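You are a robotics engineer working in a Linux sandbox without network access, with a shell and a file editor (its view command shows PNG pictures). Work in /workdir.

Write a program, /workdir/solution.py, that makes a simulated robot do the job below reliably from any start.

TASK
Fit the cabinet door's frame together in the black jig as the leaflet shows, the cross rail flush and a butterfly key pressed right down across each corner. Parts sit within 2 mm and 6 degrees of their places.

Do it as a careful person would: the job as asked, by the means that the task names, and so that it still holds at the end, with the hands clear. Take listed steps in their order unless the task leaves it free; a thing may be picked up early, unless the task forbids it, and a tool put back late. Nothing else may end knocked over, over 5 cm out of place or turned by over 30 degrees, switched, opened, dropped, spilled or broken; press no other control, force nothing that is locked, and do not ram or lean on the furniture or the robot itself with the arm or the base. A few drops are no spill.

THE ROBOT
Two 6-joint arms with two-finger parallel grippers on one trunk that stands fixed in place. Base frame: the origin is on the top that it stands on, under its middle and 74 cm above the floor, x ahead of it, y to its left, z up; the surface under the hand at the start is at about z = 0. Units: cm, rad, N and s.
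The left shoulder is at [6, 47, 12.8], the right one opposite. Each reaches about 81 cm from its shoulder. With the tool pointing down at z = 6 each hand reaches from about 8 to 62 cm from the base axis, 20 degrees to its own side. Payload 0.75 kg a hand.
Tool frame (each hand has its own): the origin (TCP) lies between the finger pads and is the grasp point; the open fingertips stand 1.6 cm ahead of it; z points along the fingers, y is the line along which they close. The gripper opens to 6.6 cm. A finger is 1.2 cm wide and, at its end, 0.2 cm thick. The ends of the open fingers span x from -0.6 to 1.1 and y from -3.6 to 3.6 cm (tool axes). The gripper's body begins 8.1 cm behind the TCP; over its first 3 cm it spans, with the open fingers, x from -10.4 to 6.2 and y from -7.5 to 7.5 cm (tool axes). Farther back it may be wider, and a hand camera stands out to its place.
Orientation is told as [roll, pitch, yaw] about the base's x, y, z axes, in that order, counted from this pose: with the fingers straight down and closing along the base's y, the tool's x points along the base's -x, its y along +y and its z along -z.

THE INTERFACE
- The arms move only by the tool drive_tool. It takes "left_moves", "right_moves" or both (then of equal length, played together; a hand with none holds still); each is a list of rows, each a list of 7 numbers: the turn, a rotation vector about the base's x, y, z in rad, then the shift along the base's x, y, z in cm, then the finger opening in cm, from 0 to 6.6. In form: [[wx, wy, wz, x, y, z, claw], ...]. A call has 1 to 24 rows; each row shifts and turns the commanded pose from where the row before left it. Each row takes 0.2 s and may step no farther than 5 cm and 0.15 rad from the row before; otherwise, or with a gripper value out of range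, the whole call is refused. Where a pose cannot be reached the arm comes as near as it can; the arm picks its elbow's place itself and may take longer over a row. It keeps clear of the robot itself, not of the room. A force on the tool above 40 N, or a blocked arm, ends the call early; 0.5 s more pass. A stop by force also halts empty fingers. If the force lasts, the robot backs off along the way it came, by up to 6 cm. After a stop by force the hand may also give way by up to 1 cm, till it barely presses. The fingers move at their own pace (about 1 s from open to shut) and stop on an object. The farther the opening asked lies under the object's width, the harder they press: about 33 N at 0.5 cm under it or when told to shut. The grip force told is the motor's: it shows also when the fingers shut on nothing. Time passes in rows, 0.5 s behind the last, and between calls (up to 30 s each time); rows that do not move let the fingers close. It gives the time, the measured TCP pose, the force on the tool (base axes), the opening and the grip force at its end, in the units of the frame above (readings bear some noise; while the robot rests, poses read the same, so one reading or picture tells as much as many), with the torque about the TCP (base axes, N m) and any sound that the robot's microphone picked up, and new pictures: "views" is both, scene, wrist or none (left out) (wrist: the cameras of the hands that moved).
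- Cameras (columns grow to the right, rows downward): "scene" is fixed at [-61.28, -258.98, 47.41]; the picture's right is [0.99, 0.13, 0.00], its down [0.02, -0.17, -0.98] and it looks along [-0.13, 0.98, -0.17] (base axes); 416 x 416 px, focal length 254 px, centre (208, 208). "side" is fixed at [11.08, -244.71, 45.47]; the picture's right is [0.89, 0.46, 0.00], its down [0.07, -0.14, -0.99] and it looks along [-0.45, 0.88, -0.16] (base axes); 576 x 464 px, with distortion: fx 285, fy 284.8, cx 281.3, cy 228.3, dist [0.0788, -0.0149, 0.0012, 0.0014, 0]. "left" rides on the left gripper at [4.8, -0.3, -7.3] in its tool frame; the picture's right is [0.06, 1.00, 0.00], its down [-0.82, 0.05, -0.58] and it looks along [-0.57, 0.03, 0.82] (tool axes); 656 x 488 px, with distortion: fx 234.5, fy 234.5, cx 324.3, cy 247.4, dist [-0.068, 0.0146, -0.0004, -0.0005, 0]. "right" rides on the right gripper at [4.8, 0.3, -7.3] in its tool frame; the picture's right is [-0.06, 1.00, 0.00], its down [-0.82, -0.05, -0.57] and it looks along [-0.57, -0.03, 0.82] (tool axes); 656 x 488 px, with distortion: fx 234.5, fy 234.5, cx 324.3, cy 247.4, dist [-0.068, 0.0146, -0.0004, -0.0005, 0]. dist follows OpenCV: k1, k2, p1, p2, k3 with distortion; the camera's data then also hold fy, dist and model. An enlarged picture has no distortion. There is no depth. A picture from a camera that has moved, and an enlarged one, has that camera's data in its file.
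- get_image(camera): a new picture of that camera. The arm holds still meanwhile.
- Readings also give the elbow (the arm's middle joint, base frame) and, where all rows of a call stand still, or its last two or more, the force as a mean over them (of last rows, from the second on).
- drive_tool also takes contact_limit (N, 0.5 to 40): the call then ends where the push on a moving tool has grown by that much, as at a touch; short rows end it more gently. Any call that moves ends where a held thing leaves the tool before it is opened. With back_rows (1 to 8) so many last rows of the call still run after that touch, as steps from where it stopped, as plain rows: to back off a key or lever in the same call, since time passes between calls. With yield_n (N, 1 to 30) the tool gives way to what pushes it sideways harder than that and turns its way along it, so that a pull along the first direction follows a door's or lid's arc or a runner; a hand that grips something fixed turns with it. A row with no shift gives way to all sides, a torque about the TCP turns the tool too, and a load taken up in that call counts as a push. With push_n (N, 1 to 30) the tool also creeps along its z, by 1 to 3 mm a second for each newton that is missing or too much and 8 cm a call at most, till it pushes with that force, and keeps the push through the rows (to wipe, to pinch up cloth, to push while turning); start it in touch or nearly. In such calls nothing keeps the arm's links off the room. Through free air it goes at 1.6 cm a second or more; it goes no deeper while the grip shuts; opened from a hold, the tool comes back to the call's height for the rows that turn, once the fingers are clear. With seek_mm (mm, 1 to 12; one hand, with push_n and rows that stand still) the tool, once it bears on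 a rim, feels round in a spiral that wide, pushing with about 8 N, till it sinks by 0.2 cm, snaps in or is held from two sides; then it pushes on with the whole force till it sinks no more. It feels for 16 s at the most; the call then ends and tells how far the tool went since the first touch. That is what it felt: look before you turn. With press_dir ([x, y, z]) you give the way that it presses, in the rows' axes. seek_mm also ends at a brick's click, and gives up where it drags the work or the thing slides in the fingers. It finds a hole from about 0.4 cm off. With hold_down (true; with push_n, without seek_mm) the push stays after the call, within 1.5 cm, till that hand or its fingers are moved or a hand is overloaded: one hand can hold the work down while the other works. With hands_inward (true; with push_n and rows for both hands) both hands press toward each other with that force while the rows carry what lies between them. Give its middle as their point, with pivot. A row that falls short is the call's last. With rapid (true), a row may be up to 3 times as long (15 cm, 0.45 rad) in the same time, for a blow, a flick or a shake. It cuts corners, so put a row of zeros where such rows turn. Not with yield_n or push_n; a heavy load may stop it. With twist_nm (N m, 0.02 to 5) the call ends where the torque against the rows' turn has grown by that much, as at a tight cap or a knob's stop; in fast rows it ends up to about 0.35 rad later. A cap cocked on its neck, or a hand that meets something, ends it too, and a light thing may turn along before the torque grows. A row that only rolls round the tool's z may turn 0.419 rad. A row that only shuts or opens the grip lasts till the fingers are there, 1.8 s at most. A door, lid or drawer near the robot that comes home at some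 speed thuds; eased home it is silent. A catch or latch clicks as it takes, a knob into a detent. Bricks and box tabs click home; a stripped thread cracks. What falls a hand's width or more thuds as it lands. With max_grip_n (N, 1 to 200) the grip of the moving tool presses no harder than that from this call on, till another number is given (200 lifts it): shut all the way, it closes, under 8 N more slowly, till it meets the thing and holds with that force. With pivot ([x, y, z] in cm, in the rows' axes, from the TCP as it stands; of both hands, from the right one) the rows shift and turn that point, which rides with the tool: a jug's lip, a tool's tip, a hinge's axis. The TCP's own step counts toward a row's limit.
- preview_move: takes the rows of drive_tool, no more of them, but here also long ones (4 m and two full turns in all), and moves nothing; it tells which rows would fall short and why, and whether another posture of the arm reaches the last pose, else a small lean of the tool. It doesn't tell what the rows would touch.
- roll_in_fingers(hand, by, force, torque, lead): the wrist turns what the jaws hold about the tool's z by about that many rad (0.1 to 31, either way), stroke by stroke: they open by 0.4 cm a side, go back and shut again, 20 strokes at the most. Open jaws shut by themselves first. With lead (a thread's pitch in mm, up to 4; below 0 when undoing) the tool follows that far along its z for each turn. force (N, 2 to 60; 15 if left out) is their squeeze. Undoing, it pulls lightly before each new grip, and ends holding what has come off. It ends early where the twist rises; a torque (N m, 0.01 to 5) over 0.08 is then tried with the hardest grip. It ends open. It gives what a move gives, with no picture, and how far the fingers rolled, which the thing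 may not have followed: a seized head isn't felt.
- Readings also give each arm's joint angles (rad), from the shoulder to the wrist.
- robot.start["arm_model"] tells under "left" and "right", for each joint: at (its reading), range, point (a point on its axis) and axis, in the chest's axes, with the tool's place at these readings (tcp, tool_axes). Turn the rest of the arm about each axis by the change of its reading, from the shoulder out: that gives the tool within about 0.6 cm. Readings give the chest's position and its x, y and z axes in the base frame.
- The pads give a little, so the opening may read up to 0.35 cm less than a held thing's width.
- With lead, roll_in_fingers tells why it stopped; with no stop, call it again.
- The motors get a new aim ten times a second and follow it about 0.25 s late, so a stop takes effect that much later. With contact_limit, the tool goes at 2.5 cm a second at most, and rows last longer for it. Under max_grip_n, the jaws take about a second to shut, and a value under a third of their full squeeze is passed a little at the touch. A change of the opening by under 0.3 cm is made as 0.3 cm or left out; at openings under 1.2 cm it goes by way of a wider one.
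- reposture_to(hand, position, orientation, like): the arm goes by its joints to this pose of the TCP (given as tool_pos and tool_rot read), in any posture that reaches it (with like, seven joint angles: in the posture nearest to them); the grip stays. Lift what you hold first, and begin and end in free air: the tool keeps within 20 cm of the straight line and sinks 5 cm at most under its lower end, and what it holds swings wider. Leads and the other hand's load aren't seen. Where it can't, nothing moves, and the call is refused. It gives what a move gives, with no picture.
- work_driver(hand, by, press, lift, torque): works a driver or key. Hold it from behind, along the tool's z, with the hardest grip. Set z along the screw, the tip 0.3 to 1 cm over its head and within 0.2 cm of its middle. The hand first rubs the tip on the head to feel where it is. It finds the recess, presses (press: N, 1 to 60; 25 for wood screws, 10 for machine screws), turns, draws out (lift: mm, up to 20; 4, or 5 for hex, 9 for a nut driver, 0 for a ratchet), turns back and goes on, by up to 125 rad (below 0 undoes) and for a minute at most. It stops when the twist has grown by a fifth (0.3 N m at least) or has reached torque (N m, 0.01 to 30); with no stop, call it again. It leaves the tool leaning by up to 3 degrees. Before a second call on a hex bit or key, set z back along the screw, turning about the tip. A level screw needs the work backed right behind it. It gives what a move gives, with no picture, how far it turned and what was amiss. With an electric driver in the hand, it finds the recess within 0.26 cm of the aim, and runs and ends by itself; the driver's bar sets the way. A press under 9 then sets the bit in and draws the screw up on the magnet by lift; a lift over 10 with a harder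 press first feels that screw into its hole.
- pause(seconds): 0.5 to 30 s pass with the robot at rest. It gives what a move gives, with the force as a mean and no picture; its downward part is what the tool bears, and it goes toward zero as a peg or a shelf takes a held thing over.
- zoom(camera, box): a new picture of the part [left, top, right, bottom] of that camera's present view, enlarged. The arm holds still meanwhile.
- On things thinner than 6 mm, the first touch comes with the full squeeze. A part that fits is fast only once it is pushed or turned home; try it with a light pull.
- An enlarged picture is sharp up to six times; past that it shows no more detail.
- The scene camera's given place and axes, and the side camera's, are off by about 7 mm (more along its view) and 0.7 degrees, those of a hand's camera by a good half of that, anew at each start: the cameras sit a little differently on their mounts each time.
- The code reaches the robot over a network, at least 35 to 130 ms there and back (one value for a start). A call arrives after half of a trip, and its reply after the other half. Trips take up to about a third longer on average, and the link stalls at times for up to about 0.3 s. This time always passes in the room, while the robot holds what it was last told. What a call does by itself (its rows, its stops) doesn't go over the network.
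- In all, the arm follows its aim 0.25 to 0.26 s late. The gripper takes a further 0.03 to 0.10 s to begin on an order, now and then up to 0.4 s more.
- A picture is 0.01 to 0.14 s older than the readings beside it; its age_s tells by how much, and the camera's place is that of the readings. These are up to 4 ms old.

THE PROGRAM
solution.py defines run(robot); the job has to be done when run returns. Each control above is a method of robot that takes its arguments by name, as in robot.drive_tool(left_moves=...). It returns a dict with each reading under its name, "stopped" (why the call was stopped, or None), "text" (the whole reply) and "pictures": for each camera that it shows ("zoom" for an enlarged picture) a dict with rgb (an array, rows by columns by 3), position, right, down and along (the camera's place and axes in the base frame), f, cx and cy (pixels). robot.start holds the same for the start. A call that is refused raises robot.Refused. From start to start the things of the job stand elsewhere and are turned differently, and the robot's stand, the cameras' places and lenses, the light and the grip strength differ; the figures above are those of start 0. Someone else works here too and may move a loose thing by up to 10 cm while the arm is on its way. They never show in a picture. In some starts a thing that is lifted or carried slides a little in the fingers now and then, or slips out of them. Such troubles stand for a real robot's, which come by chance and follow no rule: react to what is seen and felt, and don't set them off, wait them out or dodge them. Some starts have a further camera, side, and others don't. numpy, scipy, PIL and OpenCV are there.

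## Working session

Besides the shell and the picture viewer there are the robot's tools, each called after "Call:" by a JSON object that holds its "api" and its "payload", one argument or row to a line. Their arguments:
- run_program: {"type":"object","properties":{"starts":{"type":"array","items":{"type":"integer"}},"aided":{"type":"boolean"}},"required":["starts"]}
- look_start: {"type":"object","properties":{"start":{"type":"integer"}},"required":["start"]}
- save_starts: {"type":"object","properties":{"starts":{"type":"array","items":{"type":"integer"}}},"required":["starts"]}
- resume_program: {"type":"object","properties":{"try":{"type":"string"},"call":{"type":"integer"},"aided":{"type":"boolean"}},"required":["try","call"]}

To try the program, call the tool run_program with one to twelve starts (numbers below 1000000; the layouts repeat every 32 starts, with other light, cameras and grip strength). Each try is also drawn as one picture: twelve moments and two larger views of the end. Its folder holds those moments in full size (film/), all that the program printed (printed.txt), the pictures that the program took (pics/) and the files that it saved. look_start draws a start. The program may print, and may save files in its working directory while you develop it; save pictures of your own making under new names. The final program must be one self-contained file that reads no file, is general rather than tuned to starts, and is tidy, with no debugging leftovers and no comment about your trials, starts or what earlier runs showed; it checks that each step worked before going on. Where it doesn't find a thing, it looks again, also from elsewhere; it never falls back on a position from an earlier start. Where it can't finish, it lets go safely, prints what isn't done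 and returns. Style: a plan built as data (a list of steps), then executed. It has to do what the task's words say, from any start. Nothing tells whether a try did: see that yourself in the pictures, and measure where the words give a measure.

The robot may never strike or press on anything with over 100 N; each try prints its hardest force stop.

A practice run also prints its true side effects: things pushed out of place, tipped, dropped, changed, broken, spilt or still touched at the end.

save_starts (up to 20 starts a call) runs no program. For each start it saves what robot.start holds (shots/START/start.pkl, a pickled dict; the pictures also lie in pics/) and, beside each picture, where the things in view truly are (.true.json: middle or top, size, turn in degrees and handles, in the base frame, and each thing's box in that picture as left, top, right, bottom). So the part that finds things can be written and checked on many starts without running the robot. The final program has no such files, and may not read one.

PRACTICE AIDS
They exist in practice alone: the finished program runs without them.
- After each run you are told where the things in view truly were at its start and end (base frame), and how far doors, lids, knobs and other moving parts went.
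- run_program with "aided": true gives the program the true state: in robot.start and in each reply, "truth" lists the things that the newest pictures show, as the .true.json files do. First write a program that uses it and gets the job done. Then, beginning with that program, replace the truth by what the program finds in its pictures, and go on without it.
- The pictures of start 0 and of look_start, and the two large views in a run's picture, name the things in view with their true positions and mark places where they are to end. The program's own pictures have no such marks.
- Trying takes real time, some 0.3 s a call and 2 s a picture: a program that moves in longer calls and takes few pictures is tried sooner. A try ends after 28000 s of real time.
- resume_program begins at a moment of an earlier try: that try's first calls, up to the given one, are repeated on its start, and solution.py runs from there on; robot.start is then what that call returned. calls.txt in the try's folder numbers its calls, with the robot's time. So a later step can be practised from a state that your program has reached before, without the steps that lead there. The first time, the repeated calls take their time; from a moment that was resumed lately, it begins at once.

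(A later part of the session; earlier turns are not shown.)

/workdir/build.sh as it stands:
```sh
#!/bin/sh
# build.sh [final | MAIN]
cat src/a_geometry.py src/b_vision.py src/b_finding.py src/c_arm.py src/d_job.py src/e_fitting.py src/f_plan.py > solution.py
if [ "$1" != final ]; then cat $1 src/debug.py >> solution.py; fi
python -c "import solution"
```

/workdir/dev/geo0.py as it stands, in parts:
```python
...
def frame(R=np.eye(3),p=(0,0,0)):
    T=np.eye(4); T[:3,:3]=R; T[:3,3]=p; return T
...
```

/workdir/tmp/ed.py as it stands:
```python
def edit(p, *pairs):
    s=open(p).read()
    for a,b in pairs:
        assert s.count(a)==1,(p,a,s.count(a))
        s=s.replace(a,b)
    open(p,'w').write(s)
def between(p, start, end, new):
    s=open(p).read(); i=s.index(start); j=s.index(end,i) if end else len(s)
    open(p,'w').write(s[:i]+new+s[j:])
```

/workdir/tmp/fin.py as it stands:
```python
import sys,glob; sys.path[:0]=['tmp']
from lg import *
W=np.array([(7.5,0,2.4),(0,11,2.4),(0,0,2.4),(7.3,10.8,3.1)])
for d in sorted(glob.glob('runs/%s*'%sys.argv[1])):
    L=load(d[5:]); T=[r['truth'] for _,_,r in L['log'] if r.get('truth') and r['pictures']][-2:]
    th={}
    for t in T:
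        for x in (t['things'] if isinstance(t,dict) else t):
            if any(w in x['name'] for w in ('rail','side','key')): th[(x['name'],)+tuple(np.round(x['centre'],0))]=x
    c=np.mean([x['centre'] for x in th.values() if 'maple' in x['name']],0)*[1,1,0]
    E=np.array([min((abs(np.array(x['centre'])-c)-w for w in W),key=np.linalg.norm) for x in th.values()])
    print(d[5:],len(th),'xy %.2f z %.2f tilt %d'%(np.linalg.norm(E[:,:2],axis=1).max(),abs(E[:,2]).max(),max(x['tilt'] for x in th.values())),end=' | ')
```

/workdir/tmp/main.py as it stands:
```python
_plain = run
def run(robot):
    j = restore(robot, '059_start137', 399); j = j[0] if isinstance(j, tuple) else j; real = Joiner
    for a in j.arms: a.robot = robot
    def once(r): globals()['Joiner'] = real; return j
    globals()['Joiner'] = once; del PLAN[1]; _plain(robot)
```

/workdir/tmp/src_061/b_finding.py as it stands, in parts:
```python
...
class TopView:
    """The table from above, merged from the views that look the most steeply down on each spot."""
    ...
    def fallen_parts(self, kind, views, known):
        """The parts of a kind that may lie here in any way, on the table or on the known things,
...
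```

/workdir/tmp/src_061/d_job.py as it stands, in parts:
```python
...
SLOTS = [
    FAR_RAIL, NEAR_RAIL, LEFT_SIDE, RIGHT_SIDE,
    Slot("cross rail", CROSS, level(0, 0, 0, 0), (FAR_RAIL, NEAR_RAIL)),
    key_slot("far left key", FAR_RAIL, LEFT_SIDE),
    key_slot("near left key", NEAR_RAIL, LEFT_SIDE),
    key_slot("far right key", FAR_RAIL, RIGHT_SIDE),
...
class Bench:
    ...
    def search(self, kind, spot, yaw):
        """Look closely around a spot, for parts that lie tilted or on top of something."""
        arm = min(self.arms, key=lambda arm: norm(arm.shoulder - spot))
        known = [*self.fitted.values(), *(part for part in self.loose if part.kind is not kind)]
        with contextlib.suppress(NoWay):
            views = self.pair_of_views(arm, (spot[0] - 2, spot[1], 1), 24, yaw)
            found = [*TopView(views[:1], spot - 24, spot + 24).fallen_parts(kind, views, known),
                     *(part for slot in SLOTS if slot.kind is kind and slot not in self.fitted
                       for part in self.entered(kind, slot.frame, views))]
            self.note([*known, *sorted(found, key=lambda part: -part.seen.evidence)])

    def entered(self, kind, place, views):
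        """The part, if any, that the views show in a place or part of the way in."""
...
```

```bash
cd /workdir && python - <<'EOF'
import sys; sys.path.insert(0, 'tmp')
from ed import *
edit('src/d_job.py',
('''            found = [*TopView(views[:1], spot - 24, spot + 24).fallen_parts(kind, views, known),
                     *(part for slot in SLOTS if slot.kind is kind and slot not in self.fitted
                       for part in self.entered(kind, slot.frame, views))]
''', '''            found = list(TopView(views[:1], spot - 24, spot + 24).fallen_parts(kind, views, known))
            for slot in SLOTS:
                near = norm(slot.frame[:3, 3] - spot) < 18
                if near and slot.kind is kind and slot not in self.fitted:
                    found += self.entered(kind, slot.frame, views)
'''))
EOF
./build.sh; for d in runs/04[6-9]* runs/05* runs/06*; do [ -f $d/long.txt ] && awk -v d=$d '/entered/ && /True/ {e[$1]=$0} /search/ { if ($1 in e) print d, e[$1], "||", $0 }' $d/long.txt; done | cut -c1-260
```

```text
runs/048_start24   [453] entered cross rail C0.61/588 C0.86/588 C0.86/588 -0.04 -0.06 0.51 0.00 0.07 0.00 True ||   [453] search cross rail 0 0 0 cpu 10 -0.0 -0.1 0.5 t0.07
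runs/048_start24   [527] entered cross rail C0.58/588 C0.87/588 C0.87/588 -0.07 -0.02 0.54 0.01 0.07 0.00 True ||   [527] search cross rail 0 0 0 cpu 9 -0.1 -0.0 0.5 t0.07
runs/048_start24   [600] entered cross rail C0.63/583 C0.86/588 C0.86/588 -0.03 -0.12 0.45 0.00 0.07 0.00 True ||   [600] search cross rail 0 0 0 cpu 9 -0.0 -0.1 0.4 t0.07
runs/048_start24   [676] entered cross rail C0.64/588 C0.88/588 C0.88/588 -0.05 -0.06 0.53 0.01 0.07 0.00 True ||   [676] search cross rail 0 0 0 cpu 9 -0.0 -0.1 0.5 t0.07
runs/048_start24   [750] entered cross rail C0.60/588 C0.86/588 C0.85/588 -0.05 -0.11 0.48 -0.01 0.07 0.00 True ||   [750] search cross rail 0 0 0 cpu 9 -0.1 -0.1 0.5 t0.07
runs/048_start24   [824] entered cross rail C0.61/588 C0.88/588 C0.89/588 -0.02 -0.12 0.50 0.01 0.07 0.01 True ||   [824] search cross rail 0 0 0 cpu 8 -0.0 -0.1 0.5 t0.07
runs/051_start27   [805] entered cross rail C0.62/588 C0.55/588 C0.64/588 -0.10 -0.07 0.97 -0.06 -0.01 -0.01 True ||   [805] search cross rail 0 -0 0 cpu 9 -0.1 -0.1 1.0 t0.06
runs/054_start10   [895] entered cross rail C0.64/488 C0.45/588 C0.39/588 -0.15 0.08 -0.08 -0.03 0.11 0.01 True ||   [895] search cross rail 0 -1 1 cpu 21 -0.2 0.1 -0.1 t0.11
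runs/054_start12   [725] entered cross rail C0.69/588 C0.69/588 C0.32/588 0.31 -0.09 0.12 0.07 -0.01 -0.02 True ||   [725] search cross rail -1 0 1 cpu 18 0.3 -0.1 0.1 t0.07
runs/054_start3   [441] entered short side S0.78/532 S0.77/532 S0.77/532 -0.01 -0.06 0.50 0.01 0.05 -0.00 True ||   [441] search short side 0 11 0 cpu 16 0.0 11.1 0.5 t0.05 | 7.5 -3.6 -0.0 t0.02
runs/054_start3   [492] entered short side S0.79/530 S0.79/529 S0.80/530 -0.00 -0.07 0.50 0.01 0.05 0.00 True ||   [492] search short side 0 11 0 cpu 15 0.0 11.1 0.5 t0.05 | 7.5 -3.6 -0.0 t0.02
runs/054_start3   [543] entered short side S0.80/537 S0.80/538 S0.80/538 -0.01 -0.06 0.52 0.01 0.05 0.00 True ||   [543] search short side 0 11 0 cpu 16 0.0 11.1 0.5 t0.06 | 7.5 -3.6 -0.0 t0.01
runs/054_start3   [595] entered short side S0.53/520 S0.77/534 S0.77/534 0.00 -0.08 0.53 0.01 0.05 0.00 True ||   [595] search short side 0 11 0 cpu 15 -0.0 11.1 0.5 t0.05 | 7.5 -3.5 0.0 t0.02
runs/054_start3   [646] entered short side S0.79/529 S0.78/530 S0.78/530 -0.01 -0.04 0.47 0.01 0.05 0.00 True ||   [646] search short side 0 11 0 cpu 14 0.0 11.0 0.5 t0.05 | 7.6 -3.6 -0.0 t0.02
runs/054_start3   [697] entered short side S0.79/537 S0.80/538 S0.79/538 -0.01 -0.04 0.52 0.01 0.06 0.00 True ||   [697] search short side 0 11 0 cpu 16 0.0 11.0 0.5 t0.06 | 7.5 -3.6 -0.0 t0.01
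runs/058_start109   [564] entered cross rail C0.49/588 C0.85/588 C0.85/588 -0.04 0.19 0.50 -0.03 0.06 -0.01 True ||   [564] search cross rail 0 0 0 cpu 18 -0.0 0.2 0.5 t0.07
runs/058_start109   [651] entered cross rail C0.83/559 C0.84/567 C0.55/588 0.12 -0.04 -0.04 -0.04 0.00 0.02 True ||   [651] search cross rail -0 -0 0 cpu 20 0.1 -0.0 -0.0 t0.04
runs/058_start122   [462] entered cross rail C0.85/583 C0.85/585 C0.55/588 0.07 0.03 0.03 -0.04 0.01 0.01 True ||   [462] search cross rail 0 0 0 cpu 19 0.1 0.0 0.0 t0.04
runs/060_start31   [640] entered butterfly key K0.88/78 K0.29/55 K0.36/42 -0.07 -0.05 -0.24 0.08 -0.01 -0.00 True ||   [640] search butterfly key -12 -31 -0 cpu 26 -12.3 -31.4 -0.2 t1.56 | -1.4 -34.6 -1.6 t0.05 | 7.2 10.8 0.4 t0.08
```

```bash
cd /workdir && cat tmp/mkresume.sh && sh tmp/mkresume.sh 056_start31 542 && tail -5 solution.py
```

```text
cat > tmp/main.py <<F
_plain = run
def run(robot):
    j = restore(robot, '$1', $2); j = j[0] if isinstance(j, tuple) else j; real = Joiner
    for a in j.arms: a.robot = robot
    def once(r): globals()['Joiner'] = real; return j
    globals()['Joiner'] = once; del PLAN[1]; _plain(robot)
F
./build.sh tmp/main.py
    def print(*a, **k):
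        import builtins
        if str(a[0]).startswith('Setback'): a = ('[%d] ' % _n() + a[0][:110],); _long(*a)
        builtins.print(*a, **k)
    for _st in PLAN: _st.action = getattr(Joiner, _st.action.__name__)
```

Call:
{"api": "resume_program", "payload": {
  "try": "056_start31",
  "call": 542,
  "aided": true
}}

```text
start 31: the program ran to its end; ended at 1302 s after 290 calls; force stops 0; side effects: none; picture: runs/062_start31/film.png
truly, at the start (base frame, cm): long maple rail middle [36.8, 20.7, 0.9], turned 1.0 degrees; long maple rail middle [32.3, 27.7, 0.9], turned 1.0 degrees; short maple side middle [16.9, -20.6, 0.9], turned 0.0 degrees; short maple side middle [30.5, -27.4, 0.9], turned -177.0 degrees; walnut cross rail middle [35.3, 36.8, 0.9], turned 172.0 degrees; walnut butterfly key middle [17.4, -27.7, 1.0], turned 7.0 degrees; walnut butterfly key middle [14.9, -35.2, 1.0], turned 136.0 degrees; walnut butterfly key middle [29.5, -34.5, 1.0], turned -108.0 degrees; walnut butterfly key middle [41.0, -35.9, 1.0], turned 139.0 degrees; cabinet door leaflet middle [55.2, -6.7, 13.3], turned -96.0 degrees
truly, at the end (base frame, cm): long maple rail middle [23.5, 0.0, 2.4], turned -90.0 degrees; long maple rail middle [38.5, 0.0, 2.4], turned 90.0 degrees; short maple side middle [30.9, -11.0, 2.4], turned 0.0 degrees; short maple side middle [31.0, 11.0, 2.4], turned -180.0 degrees; walnut cross rail middle [31.0, 0.0, 2.4], turned 0.0 degrees; walnut butterfly key middle [38.3, -10.8, 3.1], turned 43.0 degrees; walnut butterfly key middle [23.7, -10.8, 3.1], turned 134.0 degrees; walnut butterfly key middle [23.7, 10.8, 3.1], turned 45.0 degrees; walnut butterfly key middle [38.3, 10.8, 3.1], turned 135.0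 degrees; spindle knob middle [33.0, 66.0, 18.7], turned -90.0 degrees; clamping washer middle [33.0, 66.0, 17.0], turned -90.0 degrees; worn sanding sleeve middle [33.0, 66.0, 12.4], turned -90.0 degrees; new sanding sleeve middle [26.0, 48.5, 3.8], turned -90.0 degrees; maple guide bar middle [24.5, -82.0, 0.9], turned 0.0 degrees; blue scrap tray middle [29.0, 88.5, 1.8], turned -90.0 degrees
[589] survey bbb tall 2 cal [14, 14]
b7/0 b9/1 b10/0 b12/1 b10/1 The frame is fitted together.
calls 832 real 339 s, cpu 88 s
```

```bash
cd /workdir && ./build.sh && awk 'length>100' src/[a-f]_*.py | head; tail -3 runs/062_start31/long.txt | cut -c1-200
```

```text
  [830] confirm far right key True K0.89/172 K0.89/172 -0.02 -0.01 -0.06 0.018 -0.001 -0.033
  [830] confirm far left key True K0.78/165 K0.77/166 -0.01 -0.02 -0.06 -0.004 -0.008 0.017
  [830] confirm near left key True K0.89/176 K0.88/176 0.03 -0.04 -0.08 0.006 -0.008 0.004
```

Call:
{"api": "run_program", "payload": {
  "starts": [140,137,160,161,162,163,164,165,166,167,168,169],
  "aided": true
}}

```text
start 140: the program ran to its end; ended at 998 s after 673 calls; force stops 0; side effects: none; picture: runs/063_start140/film.png
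truly, at the start (base frame, cm): long maple rail middle [17.7, 20.4, 0.9], turned -1.0 degrees; long maple rail middle [18.9, 26.4, 0.9], turned -1.0 degrees; short maple side middle [46.3, -32.4, 0.9], turned -69.0 degrees; short maple side middle [21.1, -20.9, 0.9], turned -6.0 degrees; walnut cross rail middle [31.4, 38.7, 0.9], turned 23.0 degrees; walnut butterfly key middle [14.5, -27.3, 1.0], turned 64.0 degrees; walnut butterfly key middle [22.5, -37.5, 1.0], turned 92.0 degrees; walnut butterfly key middle [29.6, -47.4, 1.0], turned -82.0 degrees; cabinet door leaflet middle [51.6, 1.1, 13.3], turned -88.0 degrees
truly, at the end (base frame, cm): long maple rail middle [18.5, -0.1, 2.4], turned -90.0 degrees; long maple rail middle [33.5, 0.0, 2.4], turned 90.0 degrees; short maple side middle [26.1, -11.0, 2.4], turned 0.0 degrees; short maple side middle [26.1, 11.0, 2.4], turned 180.0 degrees; walnut cross rail middle [26.0, -0.1, 2.4], turned 0.0 degrees; walnut butterfly key middle [33.4, 10.8, 3.1], turned 135.0 degrees; walnut butterfly key middle [18.7, 10.8, 3.1], turned -135.0 degrees; walnut butterfly key middle [18.7, -10.8, 3.1], turned -44.0 degrees; walnut butterfly key middle [33.3, -10.8, 3.1], turned 45.0 degrees; spindle knob middle [28.0, 66.0, 18.7], turned -90.0 degrees; clamping washer middle [28.0, 66.0, 17.0], turned -90.0 degrees; worn sanding sleeve middle [28.0, 66.0, 12.4], turned -90.0 degrees; new sanding sleeve middle [21.0, 48.5, 3.8], turned -90.0 degrees; maple guide bar middle [19.5, -82.0, 0.9], turned 0.0 degrees; blue scrap tray middle [24.0, 88.5, 1.8], turned -90.0 degrees; sanding machine leaflet middle [52.3, 87.5, 13.3], turned -90.0 degrees
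[71] survey llsscbbbb tall 2 cal [6, 6]
l9/0 [111] Setback in 'fit the near rail': the long rail is no longer where it was
[152] survey lsscbbbb tall 3 cal [8, 6]
l8/0 s7/0 s12/1 s13/0 ?l c13/0 b8/0 b11/0 b8/0 b13/1 b9/1 b9/1 The frame is fitted together.
calls 672 real 720 s, cpu 53 s

start 137: the program ran to its end; ended at 924 s after 637 calls; force stops 0; side effects: none; picture: runs/063_start137/film.png
truly, at the start (base frame, cm): long maple rail middle [23.8, 21.7, 0.9], turned -3.0 degrees; long maple rail middle [31.5, 29.5, 0.9], turned 0.0 degrees; short maple side middle [33.9, -43.1, 0.9], turned -16.0 degrees; short maple side middle [8.1, -18.1, 0.9], turned 24.0 degrees; walnut cross rail middle [7.7, 29.7, 0.9], turned 12.0 degrees; walnut butterfly key middle [30.9, -21.4, 1.0], turned -119.0 degrees; walnut butterfly key middle [42.8, -31.2, 1.0], turned -7.0 degrees; walnut butterfly key middle [41.6, -23.7, 1.0], turned 163.0 degrees; cabinet door leaflet middle [56.7, -3.7, 13.3], turned -89.0 degrees
truly, at the end (base frame, cm): long maple rail middle [38.5, 0.0, 2.4], turned 90.0 degrees; long maple rail middle [23.5, 0.1, 2.4], turned -90.0 degrees; short maple side middle [31.0, -11.0, 2.4], turned 0.0 degrees; short maple side middle [31.0, 11.0, 2.4], turned -180.0 degrees; walnut cross rail middle [31.0, 0.0, 2.4], turned 0.0 degrees; walnut butterfly key middle [23.7, -10.7, 3.1], turned 135.0 degrees; walnut butterfly key middle [38.3, 10.8, 3.1], turned 135.0 degrees; walnut butterfly key middle [38.3, -10.8, 3.1], turned -135.0 degrees; walnut butterfly key middle [23.7, 10.9, 3.1], turned 45.0 degrees; worn sanding sleeve middle [33.0, 66.0, 12.4], turned -90.0 degrees; new sanding sleeve middle [26.0, 48.5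, 3.8], turned -90.0 degrees; maple guide bar middle [24.5, -82.0, 0.9], turned 0.0 degrees
[71] survey llsscbbbb tall 2 cal [6, 6]
l12/0 l10/0 s11/0 s15/0 s14/0 c11/0 b10/0 b7/1 b10/0 b10/0 b15/1 b11/1 The frame is fitted together.
calls 637 real 660 s, cpu 46 s

start 160: the program ran to its end; ended at 1093 s after 755 calls; force stops 0; side effects: none; picture: runs/063_start160/film.png
truly, at the start (base frame, cm): long maple rail middle [34.6, 17.5, 0.9], turned 175.0 degrees; long maple rail middle [37.6, 25.2, 0.9], turned 1.0 degrees; short maple side middle [28.0, -26.0, 0.9], turned -5.0 degrees; short maple side middle [39.4, -33.7, 0.9], turned 172.0 degrees; walnut cross rail middle [28.7, 37.5, 0.9], turned 178.0 degrees; walnut butterfly key middle [25.3, -38.2, 1.0], turned 110.0 degrees; walnut butterfly key middle [22.2, -44.6, 1.0], turned 51.0 degrees; walnut butterfly key middle [35.6, -47.4, 1.0], turned 120.0 degrees; walnut butterfly key middle [43.2, -39.6, 1.0], turned 5.0 degrees; cabinet door leaflet middle [62.0, -3.3, 13.3], turned -89.0 degrees; new sanding sleeve middle [31.0, 43.5, 3.8], turned -90.0 degrees
truly, at the end (base frame, cm): long maple rail middle [28.5, -5.0, 2.4], turned -90.0 degrees; long maple rail middle [43.5, -4.9, 2.4], turned 90.0 degrees; short maple side middle [36.0, -16.0, 2.4], turned 0.0 degrees; short maple side middle [36.0, 6.0, 2.4], turned -180.0 degrees; walnut cross rail middle [36.0, -5.0, 2.4], turned -179.0 degrees; walnut butterfly key middle [28.7, 5.8, 3.1], turned 46.0 degrees; walnut butterfly key middle [28.7, -15.8, 3.1], turned 135.0 degrees; walnut butterfly key middle [43.3, 5.9, 3.1], turned 136.0 degrees; walnut butterfly key middle [43.2, -15.8, 3.1], turned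 45.0 degrees; worn sanding sleeve middle [38.0, 61.0, 12.4], turned -90.0 degrees; new sanding sleeve middle [31.0, 43.5, 3.8], turned -90.0 degrees; blue scrap tray middle [34.0, 83.5, 1.8], turned -90.0 degrees; maple guide bar middle [29.5, -87.0, 0.9], turned 0.0 degrees
[71] survey llsscbbbb tall 2 cal [6, 6]
l10/0 l21/0 l9/0 s19/0 [261] Setback in 'fit the left side': the short side has shifted in the fingers
[319] survey sscbbbb tall 2 cal [10, 8]
s17/1 s12/1 c9/0 c12/0 b10/0 b9/1 b7/1 b11/1 b9/0 The frame is fitted together.
calls 755 real 792 s, cpu 68 s

start 161: the program ran to its end; ended at 962 s after 650 calls; force stops 0; side effects: none; picture: runs/063_start161/film.png
truly, at the start (base frame, cm): long maple rail middle [39.8, 20.1, 0.9], turned -1.0 degrees; long maple rail middle [34.0, 27.9, 0.9], turned -6.0 degrees; short maple side middle [24.5, -20.0, 0.9], turned 0.0 degrees; short maple side middle [28.3, -29.2, 0.9], turned -171.0 degrees; walnut cross rail middle [39.7, 37.7, 0.9], turned -26.0 degrees; walnut butterfly key middle [32.2, -37.0, 1.0], turned -12.0 degrees; walnut butterfly key middle [43.3, -36.5, 1.0], turned 79.0 degrees; walnut butterfly key middle [49.8, -34.0, 1.0], turned -1.0 degrees; cabinet door leaflet middle [56.5, -5.5, 13.3], turned -91.0 degrees; new sanding sleeve middle [26.0, 48.5, 3.8], turned -90.0 degrees
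truly, at the end (base frame, cm): long maple rail middle [23.5, 0.0, 2.4], turned -90.0 degrees; long maple rail middle [38.5, 0.0, 2.4], turned 90.0 degrees; short maple side middle [31.0, 11.0, 2.4], turned -180.0 degrees; short maple side middle [30.9, -11.0, 2.4], turned 0.0 degrees; walnut cross rail middle [31.0, 0.0, 2.4], turned 180.0 degrees; walnut butterfly key middle [38.3, -10.8, 3.1], turned -136.0 degrees; walnut butterfly key middle [38.3, 10.9, 3.1], turned 135.0 degrees; walnut butterfly key middle [23.7, 10.8, 3.1], turned 45.0 degrees; walnut butterfly key middle [23.7, -10.8, 3.1], turned -46.0 degrees; worn sanding sleeve middle [33.0, 66.0, 12.4], turned -90.0 degrees; new sanding sleeve middle [26.0, 48.5, 3.8], turned -90.0 degrees; maple guide bar middle [24.5, -82.0, 0.9], turned 0.0 degrees; blue scrap tray middle [29.0, 88.5, 1.8], turned -90.0 degrees; sanding machine leaflet middle [57.3, 87.5, 13.3], turned -90.0 degrees
[71] survey llsscbbbb tall 2 cal [6, 6]
l8/0 l10/0 s8/0 s17/0 s30/2 c12/3 b9/0 b12/0 b10/0 b9/0 b9/0 b10/2 The frame is fitted together.
calls 650 real 675 s, cpu 46 s

start 162: the program ran to its end; ended at 846 s after 567 calls; force stops 0; side effects: none; picture: runs/063_start162/film.png
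truly, at the start (base frame, cm): long maple rail middle [27.1, -5.9, 0.9], turned 0.0 degrees; long maple rail middle [21.4, 5.0, 0.9], turned -162.0 degrees; short maple side middle [15.5, -28.2, 0.9], turned -121.0 degrees; short maple side middle [13.0, -66.7, 0.9], turned 167.0 degrees; walnut cross rail middle [45.0, 12.9, 0.9], turned 149.0 degrees; walnut butterfly key middle [33.4, -54.3, 1.0], turned 80.0 degrees; walnut butterfly key middle [45.1, -46.2, 1.0], turned -95.0 degrees; spindle knob middle [38.0, 41.0, 18.7], turned -90.0 degrees; clamping washer middle [38.0, 41.0, 17.0], turned -90.0 degrees; worn sanding sleeve middle [38.0, 41.0, 12.4], turned -90.0 degrees; blue scrap tray middle [34.0, 63.5, 1.8], turned -90.0 degrees; sanding machine leaflet middle [62.4, 62.5, 13.3], turned -90.0 degrees; new sanding sleeve middle [31.0, 23.5, 3.8], turned -90.0 degrees; cabinet door leaflet middle [61.7, -27.1, 13.3], turned -87.0 degrees
truly, at the end (base frame, cm): long maple rail middle [28.5, -25.0, 2.4], turned -90.0 degrees; long maple rail middle [43.5, -25.1, 2.4], turned 90.0 degrees; short maple side middle [36.0, -36.0, 2.4], turned 0.0 degrees; short maple side middle [35.9, -14.0, 2.4], turned 180.0 degrees; walnut cross rail middle [36.0, -25.1, 2.4], turned 0.0 degrees; walnut butterfly key middle [28.7, -35.9, 3.1], turned 135.0 degrees; walnut butterfly key middle [43.3, -35.8, 3.1], turned 45.0 degrees; blue scrap tray middle [34.0, 63.5, 1.8], turned -90.0 degrees; worn sanding sleeve middle [38.0, 41.0, 12.4], turned -90.0 degrees; sanding machine leaflet middle [62.4, 62.5, 13.3], turned -90.0 degrees
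[73] survey llsscbbbb tall 2 cal [6, 6]
l10/0 l14/5 s22/3 s13/1 c7/0 c17/4 b8/0 b10/1 b11/1 b9/1 The frame is fitted together.
calls 567 real 658 s, cpu 83 s

start 163: the program ran to its end; ended at 1036 s after 677 calls; force stops 0; side effects: none; picture: runs/063_start163/film.png
truly, at the start (base frame, cm): long maple rail middle [31.5, 21.5, 0.9], turned 0.0 degrees; long maple rail middle [38.6, 28.5, 0.9], turned 1.0 degrees; short maple side middle [31.4, -23.0, 0.9], turned -1.0 degrees; short maple side middle [19.3, -29.5, 0.9], turned 179.0 degrees; walnut cross rail middle [32.7, 43.0, 0.9], turned 77.0 degrees; walnut butterfly key middle [28.7, -37.4, 1.0], turned -18.0 degrees; walnut butterfly key middle [33.1, -30.7, 1.0], turned 115.0 degrees; walnut butterfly key middle [47.4, -29.9, 1.0], turned -129.0 degrees; cabinet door leaflet middle [57.1, -1.7, 13.3], turned -92.0 degrees; new sanding sleeve middle [26.0, 48.5, 3.8], turned -90.0 degrees
truly, at the end (base frame, cm): long maple rail middle [23.5, 0.0, 2.4], turned -90.0 degrees; long maple rail middle [38.5, 0.0, 2.4], turned 90.0 degrees; short maple side middle [31.0, -11.0, 2.4], turned 0.0 degrees; short maple side middle [31.0, 11.0, 2.4], turned -180.0 degrees; walnut cross rail middle [31.0, 0.0, 2.4], turned -180.0 degrees; walnut butterfly key middle [38.3, 10.8, 3.1], turned 135.0 degrees; walnut butterfly key middle [23.7, 10.8, 3.1], turned 45.0 degrees; walnut butterfly key middle [38.3, -10.8, 3.1], turned -135.0 degrees; walnut butterfly key middle [23.7, -10.9, 3.1], turned 134.0 degrees; spindle knob middle [33.0, 66.0, 18.7], turned -90.0 degrees; clamping washer middle [33.0, 66.0, 17.0], turned -90.0 degrees; worn sanding sleeve middle [33.0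, 66.0, 12.4], turned -90.0 degrees; new sanding sleeve middle [26.0, 48.5, 3.8], turned -90.0 degrees; maple guide bar middle [24.5, -82.0, 0.9], turned 0.0 degrees; sanding machine leaflet middle [57.4, 87.5, 13.3], turned -90.0 degrees
[71] survey llsscbbbb tall 2 cal [6, 6]
l7/0 l9/0 s8/0 s12/0 s13/2 [279] Setback in 'fit the cross rail': the cross rail is no longer where it was
[321] survey cbbbb tall 2 cal [12, 8]
c10/0 b8/0 b11/1 b10/0 b10/2 b11/3 b13/3 The frame is fitted together.
calls 677 real 729 s, cpu 53 s

start 164: the program ran to its end; ended at 1125 s after 748 calls; force stops 0; side effects: none; picture: runs/063_start164/film.png
truly, at the start (base frame, cm): long maple rail middle [34.1, 16.1, 0.9], turned 4.0 degrees; long maple rail middle [28.0, 27.5, 0.9], turned 0.0 degrees; short maple side middle [16.9, -19.5, 0.9], turned -94.0 degrees; short maple side middle [33.4, -28.2, 0.9], turned -17.0 degrees; walnut cross rail middle [48.3, 38.0, 0.9], turned 158.0 degrees; walnut butterfly key middle [21.2, -34.9, 1.0], turned -101.0 degrees; walnut butterfly key middle [25.0, -42.7, 1.0], turned -107.0 degrees; walnut butterfly key middle [46.5, -34.8, 1.0], turned -7.0 degrees; walnut butterfly key middle [45.1, -41.9, 1.0], turned 140.0 degrees; cabinet door leaflet middle [60.8, -12.9, 13.3], turned -87.0 degrees; new sanding sleeve middle [31.0, 43.5, 3.8], turned -90.0 degrees
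truly, at the end (base frame, cm): long maple rail middle [43.5, -5.0, 2.4], turned 90.0 degrees; long maple rail middle [28.5, -5.0, 2.4], turned -90.0 degrees; short maple side middle [36.0, 6.0, 2.4], turned -180.0 degrees; short maple side middle [36.1, -16.0, 2.4], turned 0.0 degrees; walnut cross rail middle [36.0, -5.0, 2.4], turned -180.0 degrees; walnut butterfly key middle [28.6, 5.8, 3.1], turned -134.0 degrees; walnut butterfly key middle [28.7, -15.8, 3.1], turned -44.0 degrees; walnut butterfly key middle [43.3, 5.8, 3.1], turned 135.0 degrees; spindle knob middle [38.0, 61.0, 18.7], turned -90.0 degrees; clamping washer middle [38.0, 61.0, 17.0], turned -90.0 degrees; worn sanding sleeve middle [38.0, 61.0, 12.4], turned -90.0 degrees; blue scrap tray middle [34.0, 83.5, 1.8], turned -90.0 degrees; maple guide bar middle [29.5, -87.0, 0.9], turned 0.0 degrees; new sanding sleeve middle [31.0, 43.5, 3.8], turned -90.0 degrees
[71] survey llsscbbbb tall 2 cal [6, 6]
l9/0 l9/0 l8/1 s10/0 s13/1 s14/1 c11/0 c17/6 ?c ?c ?c [423] Setback in 'fit the cross rail': the cross rail is not in its place
[471] survey cbbbb tall 2 cal [10, 18]
c13/3 b10/2 b4/0 b13/6 b13/2 The frame is fitted together.
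calls 748 real 809 s, cpu 75 s

start 165: the program ran to its end; ended at 1125 s after 740 calls; force stops 0; side effects: none; picture: runs/063_start165/film.png
truly, at the start (base frame, cm): long maple rail middle [35.5, 17.0, 0.9], turned 0.0 degrees; long maple rail middle [21.1, 25.4, 0.9], turned 179.0 degrees; short maple side middle [26.3, -26.3, 0.9], turned 14.0 degrees; short maple side middle [44.1, -45.2, 0.9], turned -177.0 degrees; walnut cross rail middle [31.9, 33.3, 0.9], turned 159.0 degrees; walnut butterfly key middle [31.2, -44.1, 1.0], turned 27.0 degrees; walnut butterfly key middle [42.1, -25.6, 1.0], turned 105.0 degrees; walnut butterfly key middle [53.7, -35.6, 1.0], turned -143.0 degrees; cabinet door leaflet middle [61.8, -4.9, 13.3], turned -90.0 degrees; new sanding sleeve middle [31.0, 43.5, 3.8], turned -90.0 degrees
truly, at the end (base frame, cm): long maple rail middle [28.5, -5.0, 2.4], turned -90.0 degrees; long maple rail middle [43.5, -5.1, 2.4], turned 90.0 degrees; short maple side middle [35.9, 6.0, 2.4], turned -180.0 degrees; short maple side middle [36.0, -16.0, 2.4], turned 0.0 degrees; walnut cross rail middle [36.0, -5.1, 2.4], turned 180.0 degrees; walnut butterfly key middle [28.6, -15.8, 3.1], turned 135.0 degrees; worn sanding sleeve middle [38.0, 61.0, 12.4], turned -90.0 degrees; new sanding sleeve middle [31.0, 43.5, 3.8], turned -90.0 degrees; maple guide bar middle [29.5, -87.0, 0.9], turned 0.0 degrees; blue scrap tray middle [34.0, 83.5, 1.8], turned -90.0 degrees
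[71] survey llsscbbbb tall 2 cal [6, 6]
[76] Setback in 'fit the far rail': the long rail is no longer where it was
[122] survey llsscbbbb tall 2 cal [6, 8]
l9/0 l8/0 l8/1 s9/0 s11/0 s16/2 [375] Setback in 'fit the cross rail': the left arm was stopped (stopped in row 5 (left hand): the held thing left t
[420] survey cbbbb tall 2 cal [11, 12]
c9/0 c12/0 b10/0 b9/1 b11/0 ?b b9/1 The frame is fitted together.
calls 739 real 832 s, cpu 98 s

start 166: the program ran to its end; ended at 1354 s after 831 calls; force stops 0; side effects: none; picture: runs/063_start166/film.png
truly, at the start (base frame, cm): long maple rail middle [36.2, 6.1, 0.9], turned -6.0 degrees; long maple rail middle [35.7, 13.3, 0.9], turned 0.0 degrees; short maple side middle [12.7, -17.7, 0.9], turned 55.0 degrees; short maple side middle [40.6, -53.6, 0.9], turned 75.0 degrees; walnut cross rail middle [46.6, 20.8, 0.9], turned -2.0 degrees; walnut butterfly key middle [31.6, -48.6, 1.0], turned -171.0 degrees; walnut butterfly key middle [27.1, -41.3, 1.0], turned 9.0 degrees; walnut butterfly key middle [43.8, -36.0, 1.0], turned 108.0 degrees; walnut butterfly key middle [50.4, -39.5, 1.0], turned -163.0 degrees; spindle knob middle [38.0, 51.0, 18.7], turned -90.0 degrees; worn sanding sleeve middle [38.0, 51.0, 12.4], turned -90.0 degrees; new sanding sleeve middle [31.0, 33.5, 3.8], turned -90.0 degrees; sanding machine leaflet middle [62.4, 72.5, 13.3], turned -90.0 degrees; blue scrap tray middle [34.0, 73.5, 1.8], turned -90.0 degrees; cabinet door leaflet middle [62.4, -15.0, 13.3], turned -90.0 degrees
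truly, at the end (base frame, cm): long maple rail middle [28.5, -15.0, 2.4], turned -90.0 degrees; long maple rail middle [43.5, -15.0, 2.4], turned 90.0 degrees; short maple side middle [36.0, -4.0, 2.4], turned -180.0 degrees; short maple side middle [36.1, -26.0, 2.4], turned 0.0 degrees; walnut cross rail middle [36.0, -15.0, 2.4], turned 0.0 degrees; walnut butterfly key middle [43.3, -4.2, 3.1], turned 135.0 degrees; walnut butterfly key middle [28.7, -4.2, 3.1], turned 46.0 degrees; walnut butterfly key middle [43.3, -25.8, 3.1], turned -135.0 degrees; walnut butterfly key middle [28.8, -25.9, 3.1], turned 136.0 degrees; spindle knob middle [38.0, 51.0, 18.7], turned -90.0 degrees; clamping washer middle [38.0, 51.0, 17.0], turned -90.0 degrees; worn sanding sleeve middle [38.0, 51.0, 12.4], turned -90.0 degrees; blue scrap tray middle [34.0, 73.5, 1.8], turned -90.0 degrees; maple guide bar middle [29.5, -97.0, 0.9], turned 0.0 degrees; new sanding sleeve middle [31.0, 33.5, 3.8], turned -90.0 degrees; sanding machine leaflet middle [62.4, 72.5, 13.3], turned -90.0 degrees
[74] survey llsscbbbb tall 2 cal [6, 6]
l14/0 l9/0 l9/0 l11/0 s17/2 s17/0 c7/0 c12/0 b10/0 b10/1 b11/2 b14/9 [623] Setback in 'fit the near right key': the butterfly key has not stayed in
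[671] survey b tall 2 cal [6, 24]
[674] Setback in 'fit the near right key': the butterfly key is no longer where it was
[726] survey b tall 2 cal [6, 28]
b15/0 b9/0 The frame is fitted together.
calls 831 real 1077 s, cpu 235 s

start 167: the program ran to its end; ended at 1003 s after 696 calls; force stops 0; side effects: none; picture: runs/063_start167/film.png
truly, at the start (base frame, cm): long maple rail middle [29.1, 19.5, 0.9], turned -1.0 degrees; long maple rail middle [25.2, 28.2, 0.9], turned 170.0 degrees; short maple side middle [18.5, -22.6, 0.9], turned 87.0 degrees; short maple side middle [58.7, -40.2, 0.9], turned -95.0 degrees; walnut cross rail middle [49.8, 34.9, 0.9], turned -171.0 degrees; walnut butterfly key middle [19.3, -46.2, 1.0], turned 51.0 degrees; walnut butterfly key middle [24.4, -38.5, 1.0], turned 96.0 degrees; walnut butterfly key middle [36.2, -35.8, 1.0], turned 139.0 degrees; walnut butterfly key middle [35.9, -30.2, 1.0], turned 161.0 degrees; cabinet door leaflet middle [60.7, -4.8, 13.3], turned -90.0 degrees; new sanding sleeve middle [31.0, 43.5, 3.8], turned -90.0 degrees
truly, at the end (base frame, cm): long maple rail middle [28.5, -5.0, 2.4], turned -90.0 degrees; long maple rail middle [43.5, -5.0, 2.4], turned 90.0 degrees; short maple side middle [35.9, 6.0, 2.4], turned -180.0 degrees; short maple side middle [36.0, -16.0, 2.4], turned 0.0 degrees; walnut cross rail middle [36.0, -4.9, 2.4], turned -180.0 degrees; walnut butterfly key middle [28.7, -15.8, 3.1], turned -46.0 degrees; walnut butterfly key middle [43.3, 5.9, 3.1], turned 136.0 degrees; walnut butterfly key middle [28.7, 5.9, 3.1], turned 45.0 degrees; spindle knob middle [38.0, 61.0, 18.7], turned -90.0 degrees; clamping washer middle [38.0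, 61.0, 17.0], turned -90.0 degrees; worn sanding sleeve middle [38.0, 61.0, 12.4], turned -90.0 degrees; blue scrap tray middle [34.0, 83.5, 1.8], turned -90.0 degrees; maple guide bar middle [29.5, -87.0, 0.9], turned 0.0 degrees; new sanding sleeve middle [31.0, 43.5, 3.8], turned -90.0 degrees
[71] survey llsscbbbb tall 2 cal [6, 6]
l12/0 l10/2 l9/0 s9/0 s16/0 s15/0 c9/0 c13/0 b10/0 b9/1 b7/0 b10/0 b8/0 b9/0 The frame is fitted together.
calls 696 real 747 s, cpu 88 s

start 168: the program ran to its end; ended at 1294 s after 823 calls; force stops 0; side effects: none; picture: runs/063_start168/film.png
truly, at the start (base frame, cm): long maple rail middle [27.5, 21.4, 0.9], turned 3.0 degrees; long maple rail middle [38.3, 29.9, 0.9], turned 4.0 degrees; short maple side middle [26.1, -19.6, 0.9], turned 176.0 degrees; short maple side middle [32.7, -31.0, 0.9], turned 155.0 degrees; walnut cross rail middle [27.0, 43.1, 0.9], turned 179.0 degrees; walnut butterfly key middle [18.0, -33.2, 1.0], turned 142.0 degrees; walnut butterfly key middle [19.9, -45.1, 1.0], turned -156.0 degrees; walnut butterfly key middle [51.2, -29.5, 1.0], turned -96.0 degrees; walnut butterfly key middle [48.2, -34.2, 1.0], turned 151.0 degrees; cabinet door leaflet middle [56.9, -1.7, 13.3], turned -92.0 degrees
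truly, at the end (base frame, cm): long maple rail middle [23.5, 0.0, 2.4], turned -90.0 degrees; long maple rail middle [38.5, 0.0, 2.4], turned 90.0 degrees; short maple side middle [31.0, 11.0, 2.4], turned -180.0 degrees; short maple side middle [31.0, -11.0, 2.4], turned 0.0 degrees; walnut cross rail middle [31.0, 0.0, 2.4], turned 0.0 degrees; walnut butterfly key middle [38.3, 10.8, 3.1], turned -44.0 degrees; walnut butterfly key middle [23.7, -10.8, 3.1], turned 134.0 degrees; walnut butterfly key middle [38.3, -10.8, 3.1], turned -135.0 degrees; walnut butterfly key middle [23.7, 10.8, 3.1], turned 46.0 degrees; spindle knob middle [33.0, 66.0, 18.7], turned -90.0 degrees; worn sanding sleeve middle [33.0, 66.0, 12.4], turned -90.0 degrees; new sanding sleeve middle [26.0, 48.5, 3.8], turned -90.0 degrees; maple guide bar middle [24.5, -82.0, 0.9], turned 0.0 degrees; blue scrap tray middle [29.0, 88.5, 1.8], turned -90.0 degrees; sanding machine leaflet middle [57.3, 87.5, 13.3], turned -90.0 degrees
[71] survey llsscbbbb tall 2 cal [6, 6]
l11/0 l10/0 s10/0 s12/1 s12/0 c13/4 b9/0 [387] Setback in 'fit the far left key': the left arm was stopped (stopped in row 6 (left hand): the held thing left
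[435] survey bbbb tall 2 cal [16, 8]
b10/0 b10/0 b13/0 b9/1 b12/0 b15/2 b11/0 b10/0 The frame is fitted together.
calls 823 real 955 s, cpu 132 s

start 169: the program ran to its end; ended at 908 s after 623 calls; force stops 0; side effects: none; picture: runs/063_start169/film.png
truly, at the start (base frame, cm): long maple rail middle [23.8, 21.7, 0.9], turned -3.0 degrees; long maple rail middle [31.5, 29.5, 0.9], turned 0.0 degrees; short maple side middle [33.9, -43.0, 0.9], turned -16.0 degrees; short maple side middle [8.1, -18.1, 0.9], turned 24.0 degrees; walnut cross rail middle [7.7, 29.7, 0.9], turned 12.0 degrees; walnut butterfly key middle [30.9, -21.4, 1.0], turned -119.0 degrees; walnut butterfly key middle [42.8, -31.2, 1.0], turned -7.0 degrees; walnut butterfly key middle [41.6, -23.7, 1.0], turned 163.0 degrees; cabinet door leaflet middle [56.7, -3.7, 13.3], turned -89.0 degrees
truly, at the end (base frame, cm): long maple rail middle [38.5, 0.0, 2.4], turned 90.0 degrees; long maple rail middle [23.5, 0.0, 2.4], turned -90.0 degrees; short maple side middle [31.0, -11.0, 2.4], turned 0.0 degrees; short maple side middle [31.0, 11.0, 2.4], turned 180.0 degrees; walnut cross rail middle [31.0, 0.0, 2.4], turned 0.0 degrees; walnut butterfly key middle [23.7, -10.7, 3.1], turned 135.0 degrees; walnut butterfly key middle [38.3, 10.8, 3.1], turned 133.0 degrees; walnut butterfly key middle [23.7, 10.8, 3.1], turned -136.0 degrees; walnut butterfly key middle [38.3, -10.8, 3.1], turned -137.0 degrees; worn sanding sleeve middle [33.0, 66.0, 12.4], turned -90.0 degrees; new sanding sleeve middle [26.0, 48.5, 3.8], turned -90.0 degrees; maple guide bar middle [24.5, -82.0, 0.9], turned 0.0 degrees; sanding machine leaflet middle [57.3, 87.5,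 13.3], turned -90.0 degrees
[71] survey llsscbbbb tall 2 cal [6, 6]
l8/0 l9/0 s9/0 s14/0 s16/3 c12/1 b9/0 b9/0 b12/0 b9/0 b10/1 b10/2 The frame is fitted together.
calls 623 real 659 s, cpu 46 s
```

```bash
cd /workdir; cat tmp/f.sh; sh tmp/f.sh 063_start160 200 325 220; echo ------; sh tmp/f.sh 063_start164 330 530 220; echo -----; sh tmp/f.sh 063_start166 570 760 220
```

```text
grep -v checkpoint runs/$1/long.txt | awk -v a=$2 -v b=$3 '{if (match($0,/\[[0-9]+\]/)) n=substr($0,RSTART+1,RLENGTH-2)+0; if(n>=a&&n<=b) print}' | grep -v "entered.*False" | cut -c1-${4:-200}
  [200] locate S1.00/183 0.07 -0.08 0.02 0.00
  [206] locate S1.00/171 0.00 0.02 -0.02 0.00
  [215] load w 3.92 S0.95/136 S0.95/136 S0.95/136 S0.95/136 0.155 0.048 0.026 0.001 0.006 0.003
  [218] load w 3.92 S0.82/134 S0.82/134 S0.82/134 S0.60/143 -0.051 -0.011 0.003 0.000 -0.006 -0.001
  [239] settle True n 19 wig 0 0.9,-0.2,7.1(0) 0.8,-0.2,7.1(0) 0.8,-0.2,7.1(0) 0.8,-0.1,7.1(0) 0.7,-0.0,6.9(2) -1.5,1.5,3.8(2) -1.6,1.5,1.6(2) -2.0,1.1,0.1(3) 12 45 2 F 2 -3 8
[242] left side left span 4.0 cost 0.0 lean 0.00 spot 0.0 
  [247] locate S1.00/195 0.09 -0.09 0.12 -0.00
  [252] locate S1.00/186 -0.01 -0.03 0.02 -0.00
[261] Setback in 'fit the left side': the short side has shifted in the fingers
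  [319] search short side -22 29 2 cpu 12 -8.0 -21.0 -1.4 t0.00 | -21.4 29.9 -1.5 t0.01
[319] survey sscbbbb tall 2 cal [10, 8]
[319] left side left span 4.0 cost 0.0 lean 0.00 spot 0.0 
  [321] locate S1.00/198 -0.01 -0.06 0.10 -0.00
------
  [332] load w 2.48 C0.69/171 C0.82/168 C0.82/168 C0.59/155 0.188 -0.056 0.028 -0.001 -0.013 0.000
  [335] load w 2.48 C0.86/167 C0.85/167 C0.69/171 C0.74/159 -0.009 -0.004 -0.006 0.000 0.004 0.001
  [348] settle True n 11 wig 0 -0.2,1.7,10.1(2) 0.1,1.0,6.1(1) -1.0,0.1,6.0(1) -1.0,0.1,4.8(0) 0.6,-0.2,4.5(0) 0.6,-0.7,3.3(1) 0.2,-0.9,2.1(2) 0.1,-0.1,1.1(3) 1 -1 0 F 0 -1 4
[351] cross rail right span 2.6 cost 0.0 lean 0.00 spot 0.0 
  [356] locate C0.79/294 0.10 0.30 -0.13 -0.00
  [362] locate C0.93/269 0.07 -0.02 -0.09 -0.00
  [371] load w 2.48 C0.70/187 C0.81/186 C0.61/184 C0.76/184 -0.025 -0.051 0.397 0.003 0.040 0.000
  [374] load w 2.48 C0.87/186 C0.89/185 C0.86/185 C0.77/185 0.021 -0.001 -0.025 -0.000 -0.004 -0.001
  [374] gauge J0.88/82 R0.93/98 R1.00/2 0.085 -0.053 0.008 0.000 0.000 0.014
  [393] settle True n 17 wig 6 1.8,1.4,6.0*(2) 1.8,0.9,5.2(3) 1.9,0.9,5.1(5) 1.9,0.6,5.1*(6) 2.0,1.1,4.8*(7) 2.0,1.0,4.7*(8) 2.1,1.1,4.7*(9) 2.0,1.2,3.7*(10) -3 -12 -46 F 0 0 12
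  [397] entered cross rail C0.75/244 C0.67/273 C0.51/280 0.07 0.13 -0.09 -0.02 -0.02 -0.03 True
  [414] confirm cross rail False C0.61/588 C0.79/588 0.01 0.28 0.55 0.039 0.057 -0.020
  [418] confirm cross rail False C0.61/588 C0.81/584 0.01 0.25 0.48 0.036 0.071 -0.033
  [423] confirm cross rail False C0.57/588 C0.85/588 -0.00 0.24 0.49 0.039 0.068 -0.028
[423] Setback in 'fit the cross rail': the cross rail is not in its place
  [471] entered cross rail C0.84/588 C0.84/588 C0.62/588 -0.03 -0.27 0.50 -0.03 -0.07 -0.03 True
  [471] search cross rail 0 0 0 cpu 19 -0.0 -0.3 0.5 t0.08
[471] survey cbbbb tall 2 cal [10, 18]
[471] cross rail right span 2.6 cost -20.0 lean 0.00 spot 0.0 
  [474] locate C0.81/294 0.08 0.07 0.04 0.00
  [479] locate C0.86/280 -0.04 0.00 0.03 0.00
  [489] load w 2.5 C0.84/194 C0.85/194 C0.62/195 C0.84/194 -0.262 -0.004 0.204 0.002 -0.001 0.008
  [491] load w 2.5 C0.86/195 C0.87/193 C0.87/193 C0.72/194 -0.003 0.007 0.010 0.003 -0.001 -0.000
  [491] gauge J0.94/83 R0.83/109 R1.00/3 -0.091 0.055 0.008 0.000 0.000 0.010
  [506] settle True n 13 wig 3 -0.8,0.0,14.9(3) -1.0,-0.1,13.3(4) -1.6,-1.5,7.2*(-1) -1.5,-0.5,6.6(2) -1.4,-0.4,5.5(3) -1.4,-0.4,5.5(5) -1.6,-0.4,5.4*(7) -2.9,-0.3,0.1*(4) 7 17 4 F 2 6 7
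  [510] entered cross rail C0.69/286 C0.69/286 C0.49/286 -0.01 -0.07 0.06 -0.00 0.01 -0.00 True
  [526] confirm cross rail True C0.79/588 C0.79/588 C0.39/692 0.04 -0.10 0.07 -0.022 0.005 0.012
[526] far left key right span 3.0 cost 2.2 lean 0.45 spot 0.0 
  [528] locate K1.00/122 0.08 0.27 -0.15 -0.01
-----
  [583] confirm far right key True K0.82/174 K0.84/174 0.14 0.01 0.01 -0.009 -0.016 0.008
[583] near right key right span 3.0 cost 1.9 lean 0.45 spot 0.0 
  [586] locate K0.99/70 -0.02 -0.08 0.06 0.01
  [591] locate K0.97/70 -0.01 0.01 -0.04 -0.01
  [600] load w 2.9 K0.74/70 K0.80/70 K0.49/70 K0.89/70 -0.045 0.156 0.271 0.067 -0.001 0.007
  [603] load w 2.9 K0.97/70 K0.79/70 K0.66/70 K0.99/70 -0.012 -0.282 -0.123 -0.145 -0.001 0.001
  [603] gauge J0.92/75 R0.91/88 S0.95/82 -0.032 0.093 -0.010 0.000 0.000 0.024
  [619] settle True n 14 wig 9 -0.0,-0.3,10.5*(6) -0.2,0.1,10.6*(7) -0.3,0.6,10.4*(8) -0.1,0.9,10.4*(9) -0.1,0.7,10.3*(10) -0.1,2.6,9.5*(9) 0.1,-1.3,8.1*(8) 0.4,-1.7,7.9*(8) -8 9 -6 F 4 4 12
[623] Setback in 'fit the near right key': the butterfly key has not stayed in
  [671] search butterfly key -7 -11 1 cpu 25 6.1 -11.0 3.1 t1.53
[671] survey b tall 2 cal [6, 24]
[671] near right key right span 1.4 cost -13.0 lean 0.75 spot 0.0 RELAY -21 -5 -2
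[674] Setback in 'fit the near right key': the butterfly key is no longer where it was
  [722] search butterfly key 6 -11 3 cpu 23 
  [726] search butterfly key 0 0 0 cpu 24 -7.8 -11.3 1.8 t1.36
[726] survey b tall 2 cal [6, 28]
[726] near right key right span 3.0 cost -13.1 lean 1.05 spot 0.0 RELAY -16 15 -2
  [728] locate K0.62/74 -0.10 -0.05 0.69 0.00
  [734] locate K0.65/74 0.00 -0.02 -0.06 0.00
  [742] load w 2.9 K0.32/74 K0.54/74 K0.84/122 K0.50/74 -0.039 -0.822 0.234 -0.402 0.009 0.016
  [745] load w 2.9 K0.86/122 K0.86/122 K0.86/122 K0.28/122 -0.016 -0.051 -0.047 -0.033 0.001 0.007
```

```bash
cd /workdir && python tmp/fin.py 063
```

```text
063_start137 9 xy 0.08 z 0.00 tilt 0 | 063_start140 9 xy 0.09 z 0.00 tilt 0 | 063_start160 9 xy 0.10 z 0.00 tilt 0 | 063_start161 9 xy 0.10 z 0.00 tilt 0 | 063_start162 9 xy 0.08 z 0.00 tilt 0 | 063_start163 9 xy 0.10 z 0.00 tilt 0 | 063_start164 9 xy 0.12 z 0.00 tilt 0 | 063_start165 9 xy 0.08 z 0.00 tilt 0 | 063_start166 9 xy 0.12 z 0.00 tilt 0 | 063_start167 9 xy 0.10 z 0.00 tilt 0 | 063_start168 9 xy 0.00 z 0.00 tilt 0 | 063_start169 9 xy 0.10 z 0.00 tilt 0 | 
```

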